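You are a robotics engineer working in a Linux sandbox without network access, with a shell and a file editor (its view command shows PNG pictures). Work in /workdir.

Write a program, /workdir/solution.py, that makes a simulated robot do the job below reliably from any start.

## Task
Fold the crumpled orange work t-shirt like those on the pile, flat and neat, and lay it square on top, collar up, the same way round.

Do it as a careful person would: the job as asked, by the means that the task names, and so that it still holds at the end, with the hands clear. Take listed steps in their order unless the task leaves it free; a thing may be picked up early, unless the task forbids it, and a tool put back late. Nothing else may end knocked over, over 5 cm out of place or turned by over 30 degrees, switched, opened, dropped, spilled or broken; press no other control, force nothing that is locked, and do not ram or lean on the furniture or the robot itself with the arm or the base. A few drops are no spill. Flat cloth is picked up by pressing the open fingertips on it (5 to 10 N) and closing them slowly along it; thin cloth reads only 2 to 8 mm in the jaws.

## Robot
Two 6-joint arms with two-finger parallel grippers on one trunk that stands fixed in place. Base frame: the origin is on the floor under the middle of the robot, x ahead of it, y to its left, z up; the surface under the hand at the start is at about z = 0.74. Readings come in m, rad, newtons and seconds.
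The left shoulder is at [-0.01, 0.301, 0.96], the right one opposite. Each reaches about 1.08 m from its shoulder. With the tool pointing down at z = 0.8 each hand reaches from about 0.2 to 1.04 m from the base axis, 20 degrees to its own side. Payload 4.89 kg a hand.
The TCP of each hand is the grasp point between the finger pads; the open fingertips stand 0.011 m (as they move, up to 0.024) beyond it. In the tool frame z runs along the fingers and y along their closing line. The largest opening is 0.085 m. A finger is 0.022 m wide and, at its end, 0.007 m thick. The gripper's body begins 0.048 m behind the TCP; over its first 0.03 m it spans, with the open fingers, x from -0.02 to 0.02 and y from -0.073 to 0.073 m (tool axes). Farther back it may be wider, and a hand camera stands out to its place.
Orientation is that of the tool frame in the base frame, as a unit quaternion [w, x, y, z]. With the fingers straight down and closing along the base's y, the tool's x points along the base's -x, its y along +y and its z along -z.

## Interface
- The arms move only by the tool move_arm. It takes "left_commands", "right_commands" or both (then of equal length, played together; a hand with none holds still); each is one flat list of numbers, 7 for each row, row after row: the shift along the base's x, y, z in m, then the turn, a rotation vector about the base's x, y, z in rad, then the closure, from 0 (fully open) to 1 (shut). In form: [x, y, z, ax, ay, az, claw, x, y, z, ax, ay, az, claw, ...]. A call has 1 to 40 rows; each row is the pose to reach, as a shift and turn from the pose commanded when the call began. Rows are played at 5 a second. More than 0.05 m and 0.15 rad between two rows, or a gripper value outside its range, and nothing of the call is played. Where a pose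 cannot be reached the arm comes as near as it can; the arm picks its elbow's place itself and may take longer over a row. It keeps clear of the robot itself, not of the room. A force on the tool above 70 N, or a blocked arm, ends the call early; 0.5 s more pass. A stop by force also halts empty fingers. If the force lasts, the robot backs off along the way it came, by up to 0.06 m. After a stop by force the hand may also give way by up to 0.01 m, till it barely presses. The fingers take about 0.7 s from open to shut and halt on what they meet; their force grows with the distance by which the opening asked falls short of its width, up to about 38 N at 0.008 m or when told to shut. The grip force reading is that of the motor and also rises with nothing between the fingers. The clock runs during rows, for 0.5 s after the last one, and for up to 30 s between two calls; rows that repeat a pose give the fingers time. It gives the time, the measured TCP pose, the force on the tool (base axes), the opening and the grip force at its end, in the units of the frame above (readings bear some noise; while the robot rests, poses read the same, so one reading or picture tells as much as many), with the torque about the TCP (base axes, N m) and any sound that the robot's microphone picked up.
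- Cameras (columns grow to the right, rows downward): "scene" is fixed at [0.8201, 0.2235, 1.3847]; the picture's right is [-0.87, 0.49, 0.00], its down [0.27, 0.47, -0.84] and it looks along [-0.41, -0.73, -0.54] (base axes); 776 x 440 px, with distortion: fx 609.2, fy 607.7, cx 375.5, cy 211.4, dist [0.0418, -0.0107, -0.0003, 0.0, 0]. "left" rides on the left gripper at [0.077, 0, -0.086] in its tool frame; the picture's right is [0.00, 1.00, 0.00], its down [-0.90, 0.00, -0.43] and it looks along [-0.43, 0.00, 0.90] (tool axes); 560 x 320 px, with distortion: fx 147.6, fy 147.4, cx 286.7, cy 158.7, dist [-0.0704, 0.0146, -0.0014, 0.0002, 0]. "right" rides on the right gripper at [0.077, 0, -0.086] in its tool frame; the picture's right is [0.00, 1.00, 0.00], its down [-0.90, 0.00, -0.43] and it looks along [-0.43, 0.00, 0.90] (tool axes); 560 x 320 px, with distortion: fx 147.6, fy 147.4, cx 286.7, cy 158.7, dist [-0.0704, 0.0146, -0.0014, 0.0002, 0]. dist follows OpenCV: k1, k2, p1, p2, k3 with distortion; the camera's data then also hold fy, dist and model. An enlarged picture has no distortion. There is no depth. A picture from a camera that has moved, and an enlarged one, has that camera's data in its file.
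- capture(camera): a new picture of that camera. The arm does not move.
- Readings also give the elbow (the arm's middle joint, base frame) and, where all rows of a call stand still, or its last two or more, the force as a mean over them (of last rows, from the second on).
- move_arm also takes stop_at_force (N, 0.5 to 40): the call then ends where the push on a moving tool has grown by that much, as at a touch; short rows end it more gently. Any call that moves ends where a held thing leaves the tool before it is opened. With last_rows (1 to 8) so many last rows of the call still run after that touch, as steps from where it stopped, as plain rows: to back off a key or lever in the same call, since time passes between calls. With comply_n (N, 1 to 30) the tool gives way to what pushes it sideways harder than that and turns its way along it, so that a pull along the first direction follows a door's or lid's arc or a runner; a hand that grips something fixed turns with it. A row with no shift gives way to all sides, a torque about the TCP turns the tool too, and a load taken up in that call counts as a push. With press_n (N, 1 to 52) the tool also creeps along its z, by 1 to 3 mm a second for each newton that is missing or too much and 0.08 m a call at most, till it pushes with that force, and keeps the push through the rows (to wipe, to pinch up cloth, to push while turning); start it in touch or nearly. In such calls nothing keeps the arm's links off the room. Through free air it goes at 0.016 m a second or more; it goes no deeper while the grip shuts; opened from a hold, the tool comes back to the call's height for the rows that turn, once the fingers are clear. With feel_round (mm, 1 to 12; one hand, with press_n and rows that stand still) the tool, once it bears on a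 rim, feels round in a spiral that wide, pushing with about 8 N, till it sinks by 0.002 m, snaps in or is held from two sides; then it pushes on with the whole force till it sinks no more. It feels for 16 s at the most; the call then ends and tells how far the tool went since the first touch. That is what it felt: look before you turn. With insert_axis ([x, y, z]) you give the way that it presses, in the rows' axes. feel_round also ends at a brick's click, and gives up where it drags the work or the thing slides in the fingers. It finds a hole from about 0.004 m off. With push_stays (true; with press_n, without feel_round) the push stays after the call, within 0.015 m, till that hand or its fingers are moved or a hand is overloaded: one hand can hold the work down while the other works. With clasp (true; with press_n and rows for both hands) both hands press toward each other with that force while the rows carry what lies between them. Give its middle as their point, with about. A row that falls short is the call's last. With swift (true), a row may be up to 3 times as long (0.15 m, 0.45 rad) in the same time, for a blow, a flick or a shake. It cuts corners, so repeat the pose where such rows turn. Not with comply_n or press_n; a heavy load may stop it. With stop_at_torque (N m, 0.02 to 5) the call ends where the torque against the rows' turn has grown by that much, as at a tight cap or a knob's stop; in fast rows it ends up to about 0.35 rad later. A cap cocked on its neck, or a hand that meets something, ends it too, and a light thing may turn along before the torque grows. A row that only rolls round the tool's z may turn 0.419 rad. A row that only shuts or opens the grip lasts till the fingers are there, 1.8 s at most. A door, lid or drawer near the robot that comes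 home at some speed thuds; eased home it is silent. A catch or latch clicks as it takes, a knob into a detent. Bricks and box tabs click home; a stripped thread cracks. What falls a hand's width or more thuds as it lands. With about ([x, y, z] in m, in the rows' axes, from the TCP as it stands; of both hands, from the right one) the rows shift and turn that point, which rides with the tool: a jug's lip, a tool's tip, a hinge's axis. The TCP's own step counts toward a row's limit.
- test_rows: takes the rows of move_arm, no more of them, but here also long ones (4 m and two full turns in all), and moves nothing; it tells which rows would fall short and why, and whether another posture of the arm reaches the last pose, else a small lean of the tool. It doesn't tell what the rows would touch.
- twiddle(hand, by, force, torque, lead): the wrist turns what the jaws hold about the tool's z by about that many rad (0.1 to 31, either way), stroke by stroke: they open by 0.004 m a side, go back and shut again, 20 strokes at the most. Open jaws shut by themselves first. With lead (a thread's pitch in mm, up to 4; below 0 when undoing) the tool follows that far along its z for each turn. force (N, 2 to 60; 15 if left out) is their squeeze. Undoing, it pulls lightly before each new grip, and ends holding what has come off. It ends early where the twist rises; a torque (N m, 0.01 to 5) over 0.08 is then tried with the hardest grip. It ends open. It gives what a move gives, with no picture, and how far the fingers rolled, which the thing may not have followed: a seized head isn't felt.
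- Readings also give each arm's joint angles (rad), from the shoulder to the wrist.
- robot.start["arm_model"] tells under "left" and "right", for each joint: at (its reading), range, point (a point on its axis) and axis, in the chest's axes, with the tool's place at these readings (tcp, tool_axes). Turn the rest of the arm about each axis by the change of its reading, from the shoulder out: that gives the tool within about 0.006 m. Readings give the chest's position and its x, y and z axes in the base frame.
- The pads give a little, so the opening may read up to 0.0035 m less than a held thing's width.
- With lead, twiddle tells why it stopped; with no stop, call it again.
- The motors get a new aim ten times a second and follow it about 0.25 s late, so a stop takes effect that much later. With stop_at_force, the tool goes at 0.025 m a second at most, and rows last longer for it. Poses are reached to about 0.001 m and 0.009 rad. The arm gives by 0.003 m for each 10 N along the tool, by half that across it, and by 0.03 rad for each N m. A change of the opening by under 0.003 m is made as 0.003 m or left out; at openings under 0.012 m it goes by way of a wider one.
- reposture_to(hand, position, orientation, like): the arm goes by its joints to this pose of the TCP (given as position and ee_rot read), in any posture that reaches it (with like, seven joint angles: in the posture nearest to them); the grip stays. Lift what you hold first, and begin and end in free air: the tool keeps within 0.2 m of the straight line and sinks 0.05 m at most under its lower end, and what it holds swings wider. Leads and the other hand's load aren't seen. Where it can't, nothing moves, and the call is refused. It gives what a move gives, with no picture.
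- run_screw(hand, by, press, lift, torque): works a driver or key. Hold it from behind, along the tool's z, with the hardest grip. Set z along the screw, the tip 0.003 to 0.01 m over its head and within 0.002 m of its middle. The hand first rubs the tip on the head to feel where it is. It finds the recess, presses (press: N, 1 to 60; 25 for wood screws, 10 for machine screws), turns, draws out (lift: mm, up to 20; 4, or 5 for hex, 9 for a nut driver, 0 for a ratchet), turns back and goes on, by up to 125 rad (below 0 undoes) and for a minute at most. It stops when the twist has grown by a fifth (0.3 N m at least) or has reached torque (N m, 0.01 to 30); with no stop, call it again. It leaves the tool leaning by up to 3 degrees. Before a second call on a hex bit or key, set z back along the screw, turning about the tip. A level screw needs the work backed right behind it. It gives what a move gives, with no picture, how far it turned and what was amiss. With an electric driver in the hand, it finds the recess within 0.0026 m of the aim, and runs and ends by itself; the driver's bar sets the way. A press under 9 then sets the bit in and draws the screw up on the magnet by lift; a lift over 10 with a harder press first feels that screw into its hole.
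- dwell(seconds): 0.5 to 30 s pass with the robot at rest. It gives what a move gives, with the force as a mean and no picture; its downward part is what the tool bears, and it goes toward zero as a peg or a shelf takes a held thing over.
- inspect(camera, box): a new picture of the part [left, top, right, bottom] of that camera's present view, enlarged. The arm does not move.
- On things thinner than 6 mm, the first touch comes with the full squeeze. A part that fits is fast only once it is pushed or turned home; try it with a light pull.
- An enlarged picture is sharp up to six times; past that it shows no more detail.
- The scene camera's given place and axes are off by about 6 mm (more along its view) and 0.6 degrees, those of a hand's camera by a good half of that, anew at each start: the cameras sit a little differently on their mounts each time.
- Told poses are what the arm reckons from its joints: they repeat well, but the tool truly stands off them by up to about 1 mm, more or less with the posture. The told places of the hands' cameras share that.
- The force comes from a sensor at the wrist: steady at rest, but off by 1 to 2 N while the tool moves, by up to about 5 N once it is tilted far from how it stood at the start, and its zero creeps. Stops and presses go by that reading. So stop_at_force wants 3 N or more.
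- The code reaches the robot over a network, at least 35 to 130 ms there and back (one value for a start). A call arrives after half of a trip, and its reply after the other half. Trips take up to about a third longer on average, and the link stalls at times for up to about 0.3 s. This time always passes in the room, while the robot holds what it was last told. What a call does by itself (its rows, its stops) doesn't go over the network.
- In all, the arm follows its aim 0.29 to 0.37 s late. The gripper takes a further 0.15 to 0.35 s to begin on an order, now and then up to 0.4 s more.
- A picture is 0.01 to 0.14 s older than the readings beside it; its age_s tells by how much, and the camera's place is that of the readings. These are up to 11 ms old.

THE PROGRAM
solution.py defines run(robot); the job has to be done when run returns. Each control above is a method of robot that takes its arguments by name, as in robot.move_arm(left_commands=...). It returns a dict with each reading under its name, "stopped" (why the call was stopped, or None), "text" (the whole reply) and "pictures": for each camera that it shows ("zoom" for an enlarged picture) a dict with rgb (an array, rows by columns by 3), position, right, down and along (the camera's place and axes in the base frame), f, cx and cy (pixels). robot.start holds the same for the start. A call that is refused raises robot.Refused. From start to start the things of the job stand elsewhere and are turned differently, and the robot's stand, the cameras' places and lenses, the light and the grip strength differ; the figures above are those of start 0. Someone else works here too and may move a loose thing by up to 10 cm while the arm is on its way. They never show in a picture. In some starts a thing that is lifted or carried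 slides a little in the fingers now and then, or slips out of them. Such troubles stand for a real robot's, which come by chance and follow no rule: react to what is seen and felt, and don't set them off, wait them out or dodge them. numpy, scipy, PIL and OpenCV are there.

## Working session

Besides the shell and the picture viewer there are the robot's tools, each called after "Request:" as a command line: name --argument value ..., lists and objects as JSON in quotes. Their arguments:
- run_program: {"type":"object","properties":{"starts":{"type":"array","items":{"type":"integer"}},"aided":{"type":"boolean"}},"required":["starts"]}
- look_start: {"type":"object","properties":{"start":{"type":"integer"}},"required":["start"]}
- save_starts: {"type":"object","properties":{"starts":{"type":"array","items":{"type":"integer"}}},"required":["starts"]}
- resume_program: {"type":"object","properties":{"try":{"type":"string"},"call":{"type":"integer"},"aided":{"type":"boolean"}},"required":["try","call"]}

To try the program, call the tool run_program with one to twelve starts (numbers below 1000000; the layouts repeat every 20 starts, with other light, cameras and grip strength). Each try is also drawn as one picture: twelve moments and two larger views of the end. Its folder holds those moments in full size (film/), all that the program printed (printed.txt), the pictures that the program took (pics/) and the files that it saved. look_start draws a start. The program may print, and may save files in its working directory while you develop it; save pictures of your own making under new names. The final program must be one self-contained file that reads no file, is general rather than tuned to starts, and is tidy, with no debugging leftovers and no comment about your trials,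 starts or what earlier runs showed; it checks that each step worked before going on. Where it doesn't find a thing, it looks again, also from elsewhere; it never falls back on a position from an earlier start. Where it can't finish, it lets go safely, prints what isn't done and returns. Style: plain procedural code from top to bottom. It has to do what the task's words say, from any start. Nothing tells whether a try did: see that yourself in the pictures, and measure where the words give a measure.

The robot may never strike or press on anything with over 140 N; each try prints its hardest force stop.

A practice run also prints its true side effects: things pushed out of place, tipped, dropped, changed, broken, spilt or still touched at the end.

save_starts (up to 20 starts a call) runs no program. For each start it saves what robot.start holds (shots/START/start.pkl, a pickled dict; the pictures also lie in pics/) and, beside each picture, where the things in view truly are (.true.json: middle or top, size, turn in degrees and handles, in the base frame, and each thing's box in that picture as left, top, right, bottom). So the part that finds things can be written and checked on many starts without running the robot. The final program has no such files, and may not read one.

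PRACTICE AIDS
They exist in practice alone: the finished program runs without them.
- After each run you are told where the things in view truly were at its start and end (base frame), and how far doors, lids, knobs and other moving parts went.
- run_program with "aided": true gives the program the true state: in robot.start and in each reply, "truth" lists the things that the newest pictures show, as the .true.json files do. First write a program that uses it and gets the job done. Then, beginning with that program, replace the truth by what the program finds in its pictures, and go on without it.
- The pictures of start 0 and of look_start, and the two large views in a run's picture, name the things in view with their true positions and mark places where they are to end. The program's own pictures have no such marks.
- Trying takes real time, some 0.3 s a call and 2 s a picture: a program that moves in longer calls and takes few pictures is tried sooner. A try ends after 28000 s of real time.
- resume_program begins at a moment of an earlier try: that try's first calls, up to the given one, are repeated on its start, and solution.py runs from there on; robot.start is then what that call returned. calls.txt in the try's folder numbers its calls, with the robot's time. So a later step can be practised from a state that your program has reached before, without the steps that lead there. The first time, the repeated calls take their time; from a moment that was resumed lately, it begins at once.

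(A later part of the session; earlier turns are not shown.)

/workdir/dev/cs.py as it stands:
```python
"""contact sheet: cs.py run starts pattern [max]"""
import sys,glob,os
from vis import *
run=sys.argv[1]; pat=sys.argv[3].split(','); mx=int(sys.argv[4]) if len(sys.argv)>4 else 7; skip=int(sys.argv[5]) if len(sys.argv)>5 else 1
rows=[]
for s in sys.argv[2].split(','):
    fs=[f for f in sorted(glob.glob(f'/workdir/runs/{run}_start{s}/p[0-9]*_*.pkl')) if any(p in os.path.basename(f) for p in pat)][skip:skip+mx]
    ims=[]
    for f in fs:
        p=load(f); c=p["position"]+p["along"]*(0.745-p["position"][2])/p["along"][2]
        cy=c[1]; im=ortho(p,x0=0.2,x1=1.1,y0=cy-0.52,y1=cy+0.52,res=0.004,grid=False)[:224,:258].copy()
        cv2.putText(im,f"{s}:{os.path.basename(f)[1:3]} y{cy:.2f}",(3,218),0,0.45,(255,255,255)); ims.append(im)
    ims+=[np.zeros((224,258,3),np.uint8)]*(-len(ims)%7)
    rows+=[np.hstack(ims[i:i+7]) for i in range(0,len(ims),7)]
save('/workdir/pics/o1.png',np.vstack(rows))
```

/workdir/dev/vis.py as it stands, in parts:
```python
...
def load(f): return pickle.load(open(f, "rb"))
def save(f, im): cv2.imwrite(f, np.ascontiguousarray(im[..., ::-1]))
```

View /workdir/pics/o1.png

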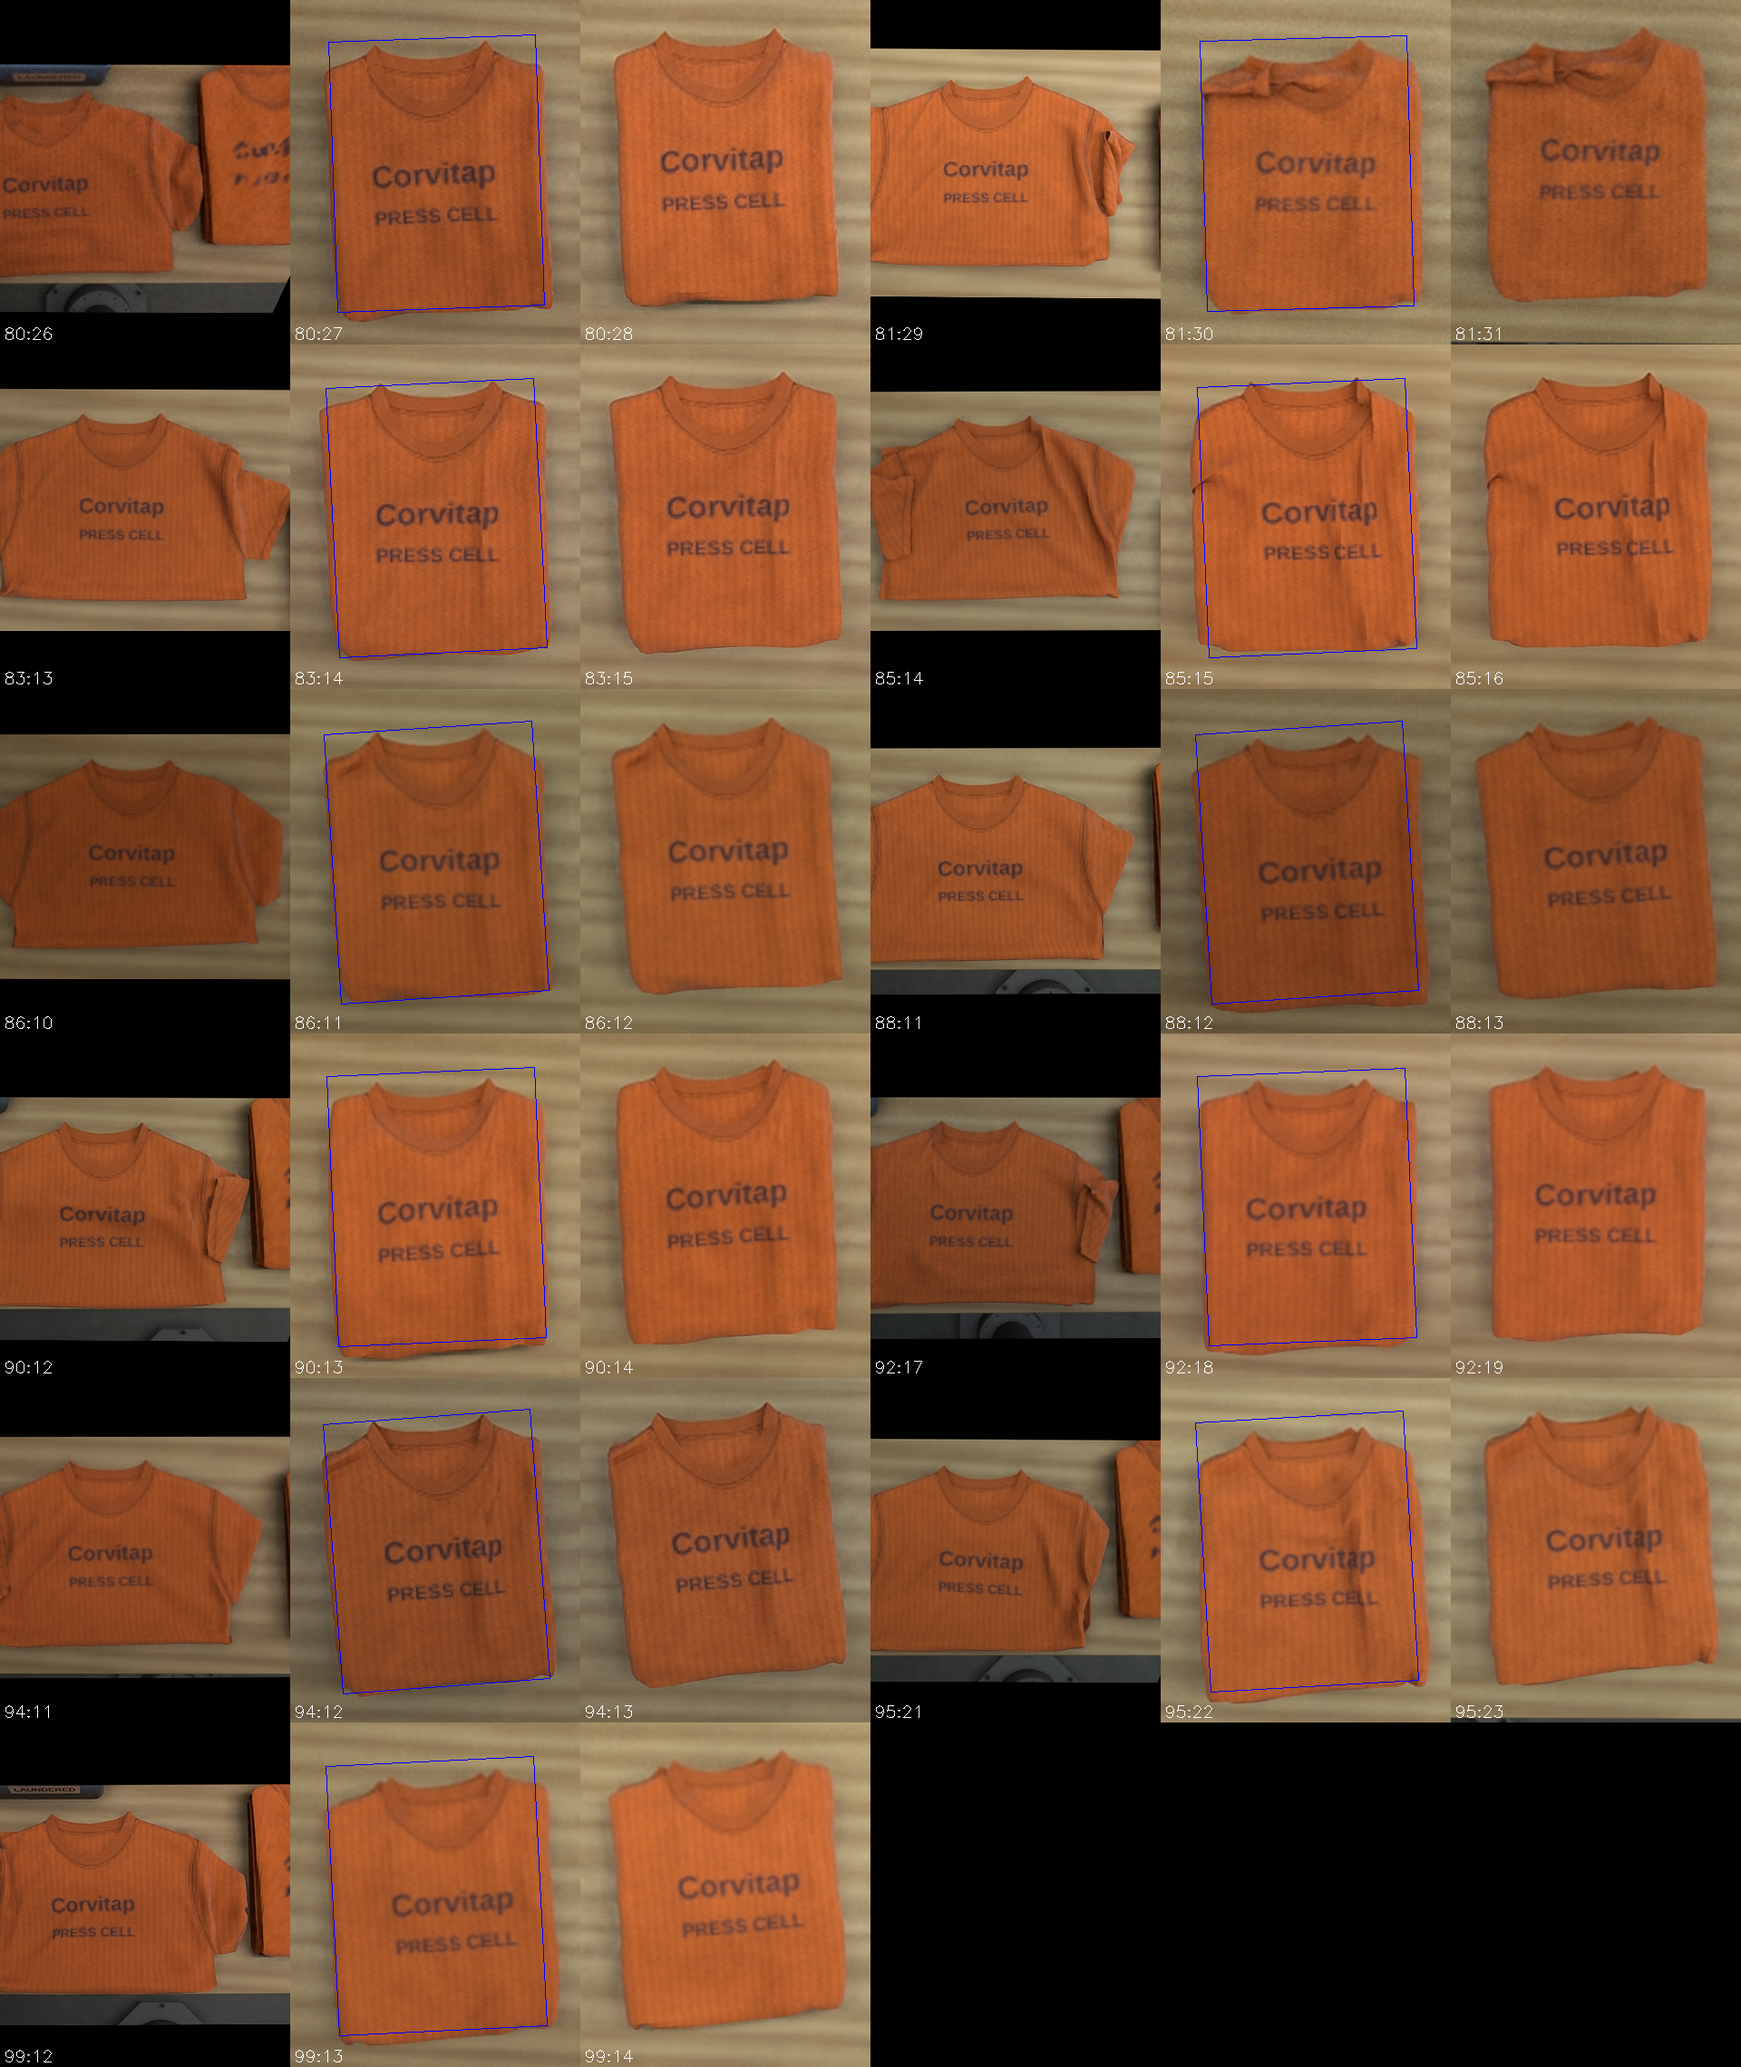

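```bash
cd /workdir/runs; echo "--80"; grep -n -B4 -A3 -E "70|74 N|above" 022_start80/log.txt | grep -E "stopped|\?|!" | cut -c1-260; grep -n -E "\? test|! |not reached" 022_start80/log.txt | cut -c1-330; echo; for s in 86 94 88; do echo --$s; sed -n '/AMISS/,$p' 022_start$s/log.txt | cut -c1-330; done; grep -n -i -E "stop" 022_start80/calls.txt | cut -c1-200 | head -20
```

```text
--80
14-    ! stopped stopped in row 5 (right hand): the force on the tool changed by as much as was asked; the commanded pose now lies on the row's line, as far along as the tool got
15:[taut] real 740 call 30 clk 83.7 stop stopped in row 5 (right hand): the force on the tool changed by as much as was asked; the commanded pose now lies on the row's line, as far along as the tool got | l [0.6671, 0.1705, 1.3113] F[-0.9, -1.5, -0.7] w0.0037 
58-    ! stopped stopped in row 5 (left hand): the force on the tool changed by as much as was asked; the commanded pose now lies on the row's line, as far along as the tool got
59-[taut] real 2460 call 95 clk 258.0 stop stopped in row 5 (left hand): the force on the tool changed by as much as was asked; the commanded pose now lies on the row's line, as far along as the tool got | l [0.6659, 0.1788, 1.3098] F[-0.3, -3.0, 0.0] w0.003 g
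101:    ! stopped stopped in row 18 (left hand): the force on the tool passed its limit at 74 N (the readings are from after the stop); the commanded pose is now the measured one
102:[pinch not reached] real 3529 call 146 clk 398.9 stop stopped in row 18 (left hand): the force on the tool passed its limit at 74 N (the readings are from after the stop); the commanded pose is now the measured one | l [0.7203, 0.1035, 0.8359] F[-2.0, -1.8
107:    ! stopped stopped in row 18 (left hand): the force on the tool passed its limit at 74 N (the readings are from after the stop); the commanded pose is now the measured one
108:[pinch not reached] real 3539 call 153 clk 411.7 stop stopped in row 18 (left hand): the force on the tool passed its limit at 74 N (the readings are from after the stop); the commanded pose is now the measured one | l [0.7236, 0.1035, 0.8355] F[-1.4, -2.3
172-    ! left hand ou row 4 (row 4: joint 3 at its end (1 is at the shoulder); short by 0.022 m and 0.0 rad) [[0.688, -0.334, 0.975], [0.462, -0.35, 0.997]]
14:    ! stopped stopped in row 5 (right hand): the force on the tool changed by as much as was asked; the commanded pose now lies on the row's line, as far along as the tool got
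28:    ! left hand ou row 4 (row 4: joint 3 at its end (1 is at the shoulder); short by 0.011 m and 0.0 rad) [[0.87, -0.566, 0.946], [0.867, -0.004, 0.936]]
33:    ? test left hand would fall short: row 21 (row 21: the arm would meet the other arm; short by 0.036 m and 0.035 rad; another posture of the arm reaches the last pose) right hand would fall short: row 21, 22 
37:    ! stopped stopped in row 2 (left hand): the force on the tool changed by as much as was asked; the commanded pose now lies on the row's line, as far along as the tool got
58:    ! stopped stopped in row 5 (left hand): the force on the tool changed by as much as was asked; the commanded pose now lies on the row's line, as far along as the tool got
81:    ! left hand ou row 4 (row 4: joint 3 at its end (1 is at the shoulder); short by 0.007 m and 0.0 rad) [[0.869, -0.576, 0.948], [0.867, -0.004, 0.941]]
86:    ? test left hand would fall short: row 21 (row 21: the arm would meet the other arm; short by 0.024 m and 0.017 rad; another posture of the arm reaches the last pose) right hand would fall short: row 21 (row
90:    ! stopped stopped in row 2 (left hand): the force on the tool changed by as much as was asked; the commanded pose now lies on the row's line, as far along as the tool got
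101:    ! stopped stopped in row 18 (left hand): the force on the tool passed its limit at 74 N (the readings are from after the stop); the commanded pose is now the measured one
102:[pinch not reached] real 3529 call 146 clk 398.9 stop stopped in row 18 (left hand): the force on the tool passed its limit at 74 N (the readings are from after the stop); the commanded pose is now the measured one | l [0.7203, 0.1035, 0.8359] F[-2.0, -1.8, 3.9] w0.0451 g0.1 | r [0.4199, -0.6198, 1.1508] F[-0.1, 1.0, -0.4] w
107:    ! stopped stopped in row 18 (left hand): the force on the tool passed its limit at 74 N (the readings are from after the stop); the commanded pose is now the measured one
108:[pinch not reached] real 3539 call 153 clk 411.7 stop stopped in row 18 (left hand): the force on the tool passed its limit at 74 N (the readings are from after the stop); the commanded pose is now the measured one | l [0.7236, 0.1035, 0.8355] F[-1.4, -2.3, 6.6] w0.0411 g0.1 | r [0.4196, -0.6203, 1.1506] F[0.5, 0.4, -0.1] w0
123:    ! stopped stopped in row 6 (left hand): the force on the tool changed by as much as was asked; the commanded pose now lies on the row's line, as far along as the tool got
152:    ! stopped stopped in row 2 (left hand): the force on the tool changed by as much as was asked; the commanded pose now lies on the row's line, as far along as the tool got
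172:    ! left hand ou row 4 (row 4: joint 3 at its end (1 is at the shoulder); short by 0.022 m and 0.0 rad) [[0.688, -0.334, 0.975], [0.462, -0.35, 0.997]]

--86
AMISS []
spot right [0.544, -0.35] 0
[closed] real 2432 call 110 clk 299.4 stop None | l [0.4193, 0.6202, 1.1506] F[-0.3, -0.1, -0.5] w0.0835 g0.0 | r [0.5443, -0.3503, 0.8108] F[-0.8, -1.7, 6.5] w0.0076 g10.6
[pinched] real 2461 call 111 clk 301.0 stop None | l [0.4195, 0.6202, 1.1506] F[-0.1, -0.3, -0.5] w0.0835 g0.0 | r [0.5439, -0.3499, 0.8197] F[-0.4, -0.2, -0.6] w0.0072 g9.6
[hung] real 2527 call 112 clk 306.8 stop None | l [0.4195, 0.6202, 1.1506] F[0.2, 0.1, 0.6] w0.0835 g0.1 | r [0.5041, -0.0134, 1.6494] F[-0.1, -0.9, -0.6] w0.0068 g9.2
spot left [0.592, -0.71] -75
    ? test left hand would fall short: row 15, 16, 17, 18, 19, 20, 21, 22, 23 (row 15: joint 3 at its end (1 is at the shoulder); short by 0.03 m and 0.052 rad; no clear posture reaches the last pose from here)
spot left [0.592, -0.71] -75
    ? test left hand would fall short: row 15, 16, 17, 18, 19, 20, 21, 22, 23 (row 15: joint 3 at its end (1 is at the shoulder); short by 0.029 m and 0.052 rad; no clear posture reaches the last pose from here)
TRIAL True
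pile [0.474, -0.477, -1.508] [0.477, -0.474, -1.486]
[END] real 2856 call 129 clk 341.9 stop None | l [0.4191, 0.62, 1.1501] F[0.2, -0.2, 0.8] w0.0835 g0.1 | r [0.4187, -0.6191, 1.1472] F[-0.1, 0.1, 0.1] w0.0853 g0.1
--94
AMISS []
spot right [0.694, -0.298] 0
[closed] real 2776 call 123 clk 322.0 stop None | l [0.4191, 0.6206, 1.1467] F[-0.2, 0.5, -0.4] w0.0853 g0.1 | r [0.6937, -0.3003, 0.8116] F[0.5, -4.8, 7.6] w0.0071 g37.4
[pinched] real 2813 call 124 clk 323.6 stop None | l [0.4193, 0.6206, 1.1467] F[-0.3, 0.1, -0.4] w0.0853 g0.1 | r [0.6927, -0.2989, 0.8208] F[0.1, -0.8, 0.0] w0.0065 g34.1
[hung] real 2925 call 125 clk 329.2 stop None | l [0.4193, 0.6206, 1.1466] F[-0.2, 0.4, -1.1] w0.0853 g0.0 | r [0.5137, 0.0041, 1.6482] F[1.4, -2.4, -0.4] w0.0065 g34.3
spot left [0.574, -0.669] -75
    ? test left hand would fall short: row 15, 16, 17, 18, 19, 20, 21, 22 (row 15: joint 3 at its end (1 is at the shoulder); short by 0.004 m and 0.0 rad; no clear posture reaches the last pose from here)
spot left [0.574, -0.669] -75
    ? test left hand would fall short: row 15, 16, 17, 18, 19, 20, 21, 22 (row 15: joint 3 at its end (1 is at the shoulder); short by 0.004 m and 0.0 rad; no clear posture reaches the last pose from here)
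TRIAL True
pile [0.626, -0.426, -1.495] [0.63, -0.422, -1.467]
[END] real 3338 call 142 clk 367.1 stop None | l [0.4188, 0.6208, 1.1469] F[0.3, 0.1, -0.8] w0.0853 g0.1 | r [0.42, -0.6186, 1.1474] F[0.5, -0.2, 0.7] w0.0849 g0.0
--88
AMISS []
spot right [0.74, -0.254] 0
[closed] real 2915 call 122 clk 327.5 stop None | l [0.419, 0.6194, 1.1474] F[-0.4, -0.8, -0.3] w0.0836 g0.0 | r [0.7399, -0.2546, 0.811] F[0.8, -1.3, 7.1] w0.0077 g16.0
[pinched] real 2942 call 123 clk 329.0 stop None | l [0.4192, 0.6194, 1.1473] F[-0.4, -0.8, -0.3] w0.0836 g0.0 | r [0.7394, -0.2547, 0.8199] F[0.3, -0.6, -0.8] w0.0073 g14.8
[hung] real 3026 call 124 clk 334.6 stop None | l [0.4191, 0.6194, 1.1473] F[0.5, -0.5, 0.3] w0.0836 g0.1 | r [0.5512, 0.0473, 1.6452] F[0.1, -2.4, -5.6] w0.0068 g14.0
spot left [0.457, -0.488] -90
[closed] real 3342 call 131 clk 357.7 stop None | l [0.457, -0.4809, 0.7675] F[0.6, 0.7, 7.1] w0.0068 g2.8 | r [0.5673, -0.4868, 1.0904] F[0.1, -0.7, -3.1] w0.0068 g14.3
[pinched] real 3366 call 132 clk 359.8 stop None | l [0.4562, -0.4811, 0.7749] F[-0.7, -0.9, 0.3] w0.002 g20.9 | r [0.5674, -0.4868, 1.0908] F[0.5, -0.3, -1.7] w0.0068 g13.4
[hung] real 3451 call 135 clk 369.3 stop None | l [0.5501, 0.0743, 1.647] F[-1.4, -0.3, -0.1] w0.002 g20.6 | r [0.4196, -0.6201, 1.1467] F[0.2, -0.3, -0.5] w0.0851 g0.1
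spot right [0.594, 0.36] 90
[closed] real 3592 call 142 clk 392.4 stop None | l [0.5669, 0.6122, 1.0896] F[0.4, -1.1, -0.8] w0.002 g20.9 | r [0.594, 0.3548, 0.7682] F[-1.3, -1.7, 6.8] w0.0073 g3.4
[pinched] real 3605 call 143 clk 394.6 stop None | l [0.5671, 0.6123, 1.0894] F[0.1, -1.0, -0.6] w0.002 g20.6 | r [0.5943, 0.3545, 0.7757] F[0.2, -0.4, -1.5] w0.0035 g21.6
    ! stopped stopped in row 3 (left hand): the force on the tool changed by as much as was asked; the commanded pose now lies on the row's line, as far along as the tool got
[taut] real 3660 call 146 clk 402.7 stop stopped in row 3 (left hand): the force on the tool changed by as much as was asked; the commanded pose now lies on the row's line, as far along as the tool got | l [0.6975, 0.4485, 1.309] F[0.0, -2.0, -0.6] w0.002 g20.7 | r [0.6904, -0.0278, 1.3077] F[-0.3, 0.1, -1.8] w0.0033 g21.9
stretch 0.441
[hanging] real 3677 call 147 clk 405.2 stop None | l [0.8975, 0.4341, 1.232] F[0.9, -0.6, 0.3] w0.002 g20.7 | r [0.8947, -0.015, 1.2285] F[0.0, -1.0, -2.5] w0.0033 g21.9
[down] real 3707 call 148 clk 409.4 stop None | l [0.4474, 0.4345, 0.781] F[2.1, 0.1, -0.3] w0.002 g20.9 | r [0.448, -0.0088, 0.7806] F[0.8, 0.1, 0.1] w0.0033 g21.4
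TRIAL True
pile [0.669, -0.38, -1.509] [0.673, -0.38, -1.484]
[END] real 3733 call 156 clk 422.6 stop None | l [0.4198, 0.6202, 1.1504] F[0.5, -1.1, 0.3] w0.0851 g0.1 | r [0.4203, -0.6207, 1.1501] F[0.3, -0.2, -0.4] w0.0851 g0.0
```

```bash
cd /workdir/dev; python3 cs.py 022 80,81,87,92,95 shirt 14 1
```

```text
(no output)
```

View /workdir/pics/o1.png

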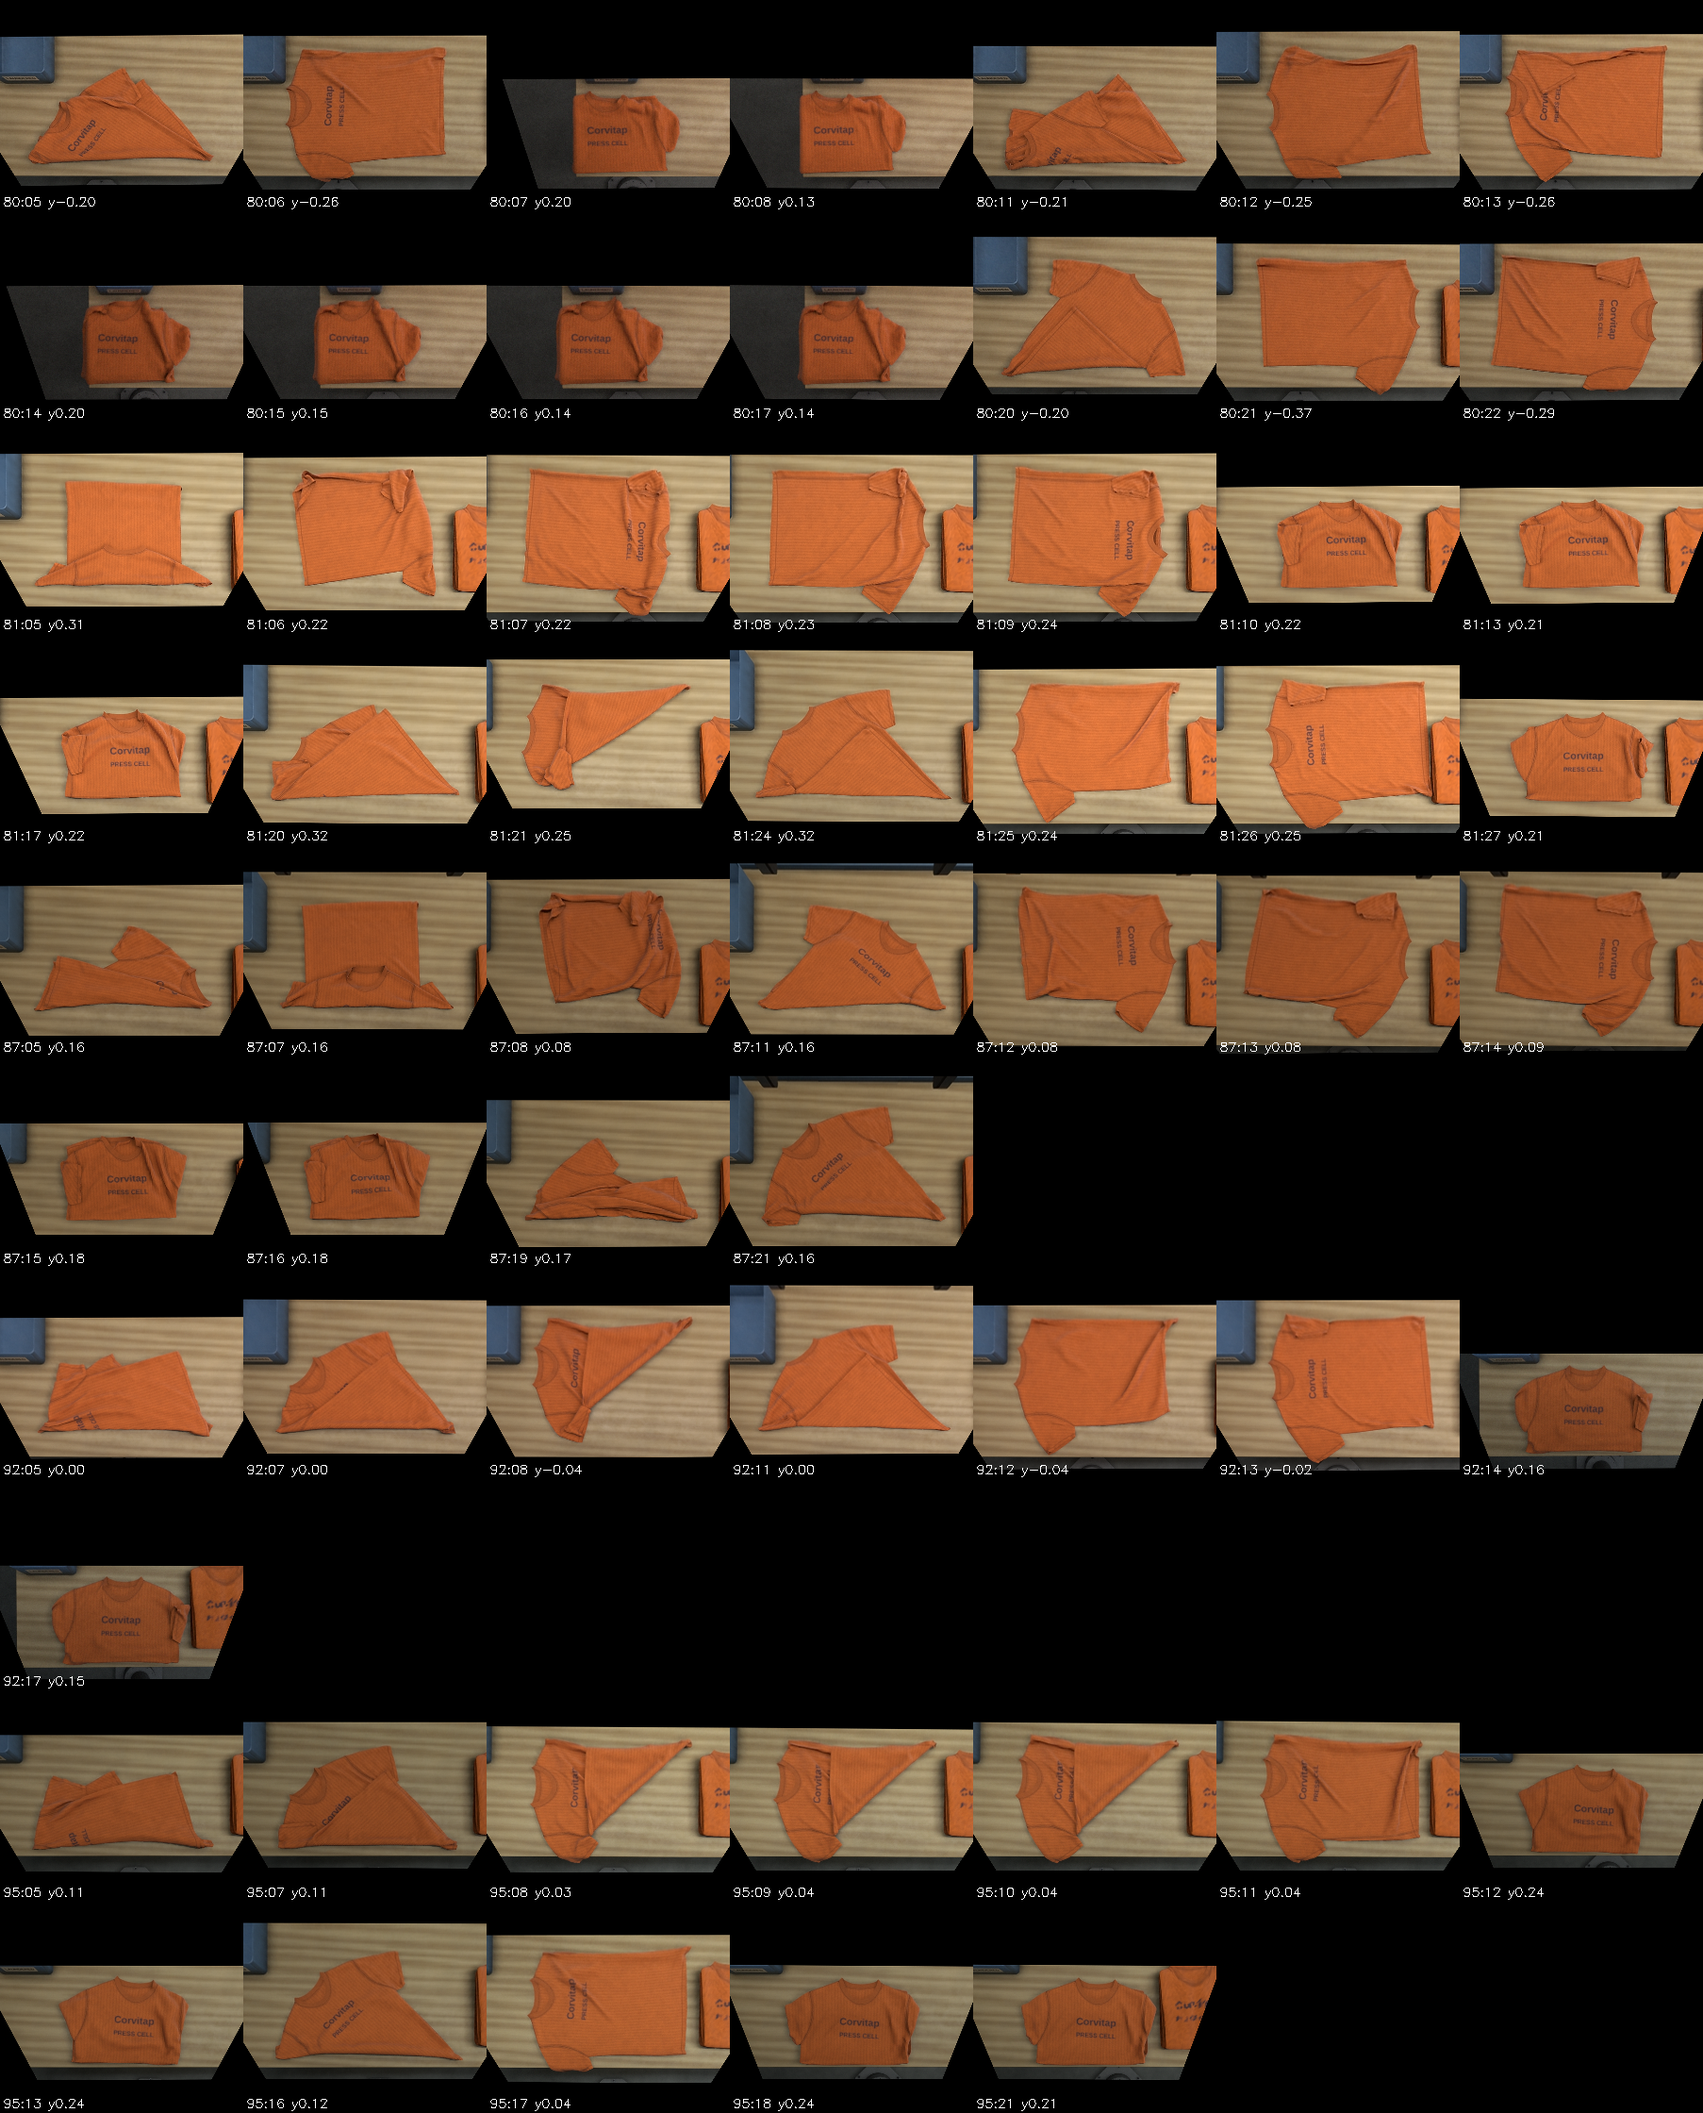

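```bash
cd /workdir/dev; sed -n 97,112p ../runs/022_start80/log.txt | cut -c1-200; ls ../runs/022_start80/pics | head -8; ls ../runs/022_start86/*.pkl | tail -6; python3 - <<'E'
from vis import *
import glob
from PIL import Image
a=load(glob.glob('/workdir/runs/022_start81/p30*')[0])['rgb']; b=load(glob.glob('/workdir/runs/022_start86/p*tail*')[-1])['rgb']; c=load(glob.glob('/workdir/runs/022_start80/p*survey*')[0])['rgb']
d=np.array(Image.open('/workdir/start0/pics/000_left.png').convert('RGB')); e=load(glob.glob('/workdir/runs/022_start80/p14*')[0])['rgb']; f=load(glob.glob('/workdir/runs/022_start80/p*tail*')[2])['rgb']
r=lambda im:cv2.resize(im,(900,int(900*im.shape[0]/im.shape[1])))
col1=np.vstack([r(a),r(b)]); col2=np.vstack([r(c),r(d),r(f)]); H=max(len(col1),len(col2)); p=lambda im:np.pad(im,((0,H-len(im)),(0,0),(0,0)))
save('/workdir/pics/o1.png',np.hstack([p(col1),p(col2)]))
E
```

```text
[LOOK] real 3525 call 143 clk 392.1 stop None | l [0.5224, 0.1474, 1.292] F[-1.1, -0.5, 0.9] w0.0851 g0.0 | r [0.4199, -0.6202, 1.1504] F[0.0, 0.2, 0.0] w0.0851 g0.0
  fit 15 [0.071, 0.334, 4.158] score 0.83 area 0.133 print 1 sides []
  edges [0.146, 0.0, 0.0, 0.702] lengths [0.645, 0.624] width 0.207
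spot left [0.713, 0.123] -90
    ! stopped stopped in row 18 (left hand): the force on the tool passed its limit at 74 N (the readings are from after the stop); the commanded pose is now the measured one
[pinch not reached] real 3529 call 146 clk 398.9 stop stopped in row 18 (left hand): the force on the tool passed its limit at 74 N (the readings are from after the stop); the commanded pose is now th
[LOOK] real 3535 call 150 clk 404.9 stop None | l [0.5239, 0.1455, 1.2927] F[-0.5, -0.2, 1.1] w0.0844 g0.0 | r [0.42, -0.6199, 1.1505] F[-0.3, 0.5, -0.3] w0.0851 g0.0
  fit 16 [0.071, 0.335, 4.156] score 0.809 area 0.133 print 1 sides []
  edges [0.146, 0.0, 0.0, 0.667] lengths [0.644, 0.624] width 0.205
spot left [0.713, 0.123] -90
    ! stopped stopped in row 18 (left hand): the force on the tool passed its limit at 74 N (the readings are from after the stop); the commanded pose is now the measured one
[pinch not reached] real 3539 call 153 clk 411.7 stop stopped in row 18 (left hand): the force on the tool passed its limit at 74 N (the readings are from after the stop); the commanded pose is now th
[LOOK] real 3545 call 157 clk 417.9 stop None | l [0.5237, 0.1465, 1.2919] F[-0.6, 0.2, 0.5] w0.0851 g0.0 | r [0.4199, -0.6199, 1.1506] F[0.5, -0.4, 0.1] w0.0851 g0.0
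  fit 17 [0.071, 0.332, 4.163] score 0.83 area 0.133 print 1 sides []
  edges [0.146, 0.0, 0.0, 0.684] lengths [0.644, 0.623] width 0.209
spot left [0.399, 0.003] -90
000_left.json
000_left.png
000_right.json
000_right.png
000_scene.json
000_scene.png
004_right.json
004_right.png
../runs/022_start86/p12_pile.pkl
../runs/022_start86/p13_pile.pkl
../runs/022_start86/p14_tail.pkl
../runs/022_start86/p15_tail.pkl
../runs/022_start86/p16_shirt.pkl
../runs/022_start86/p17_pile.pkl
```

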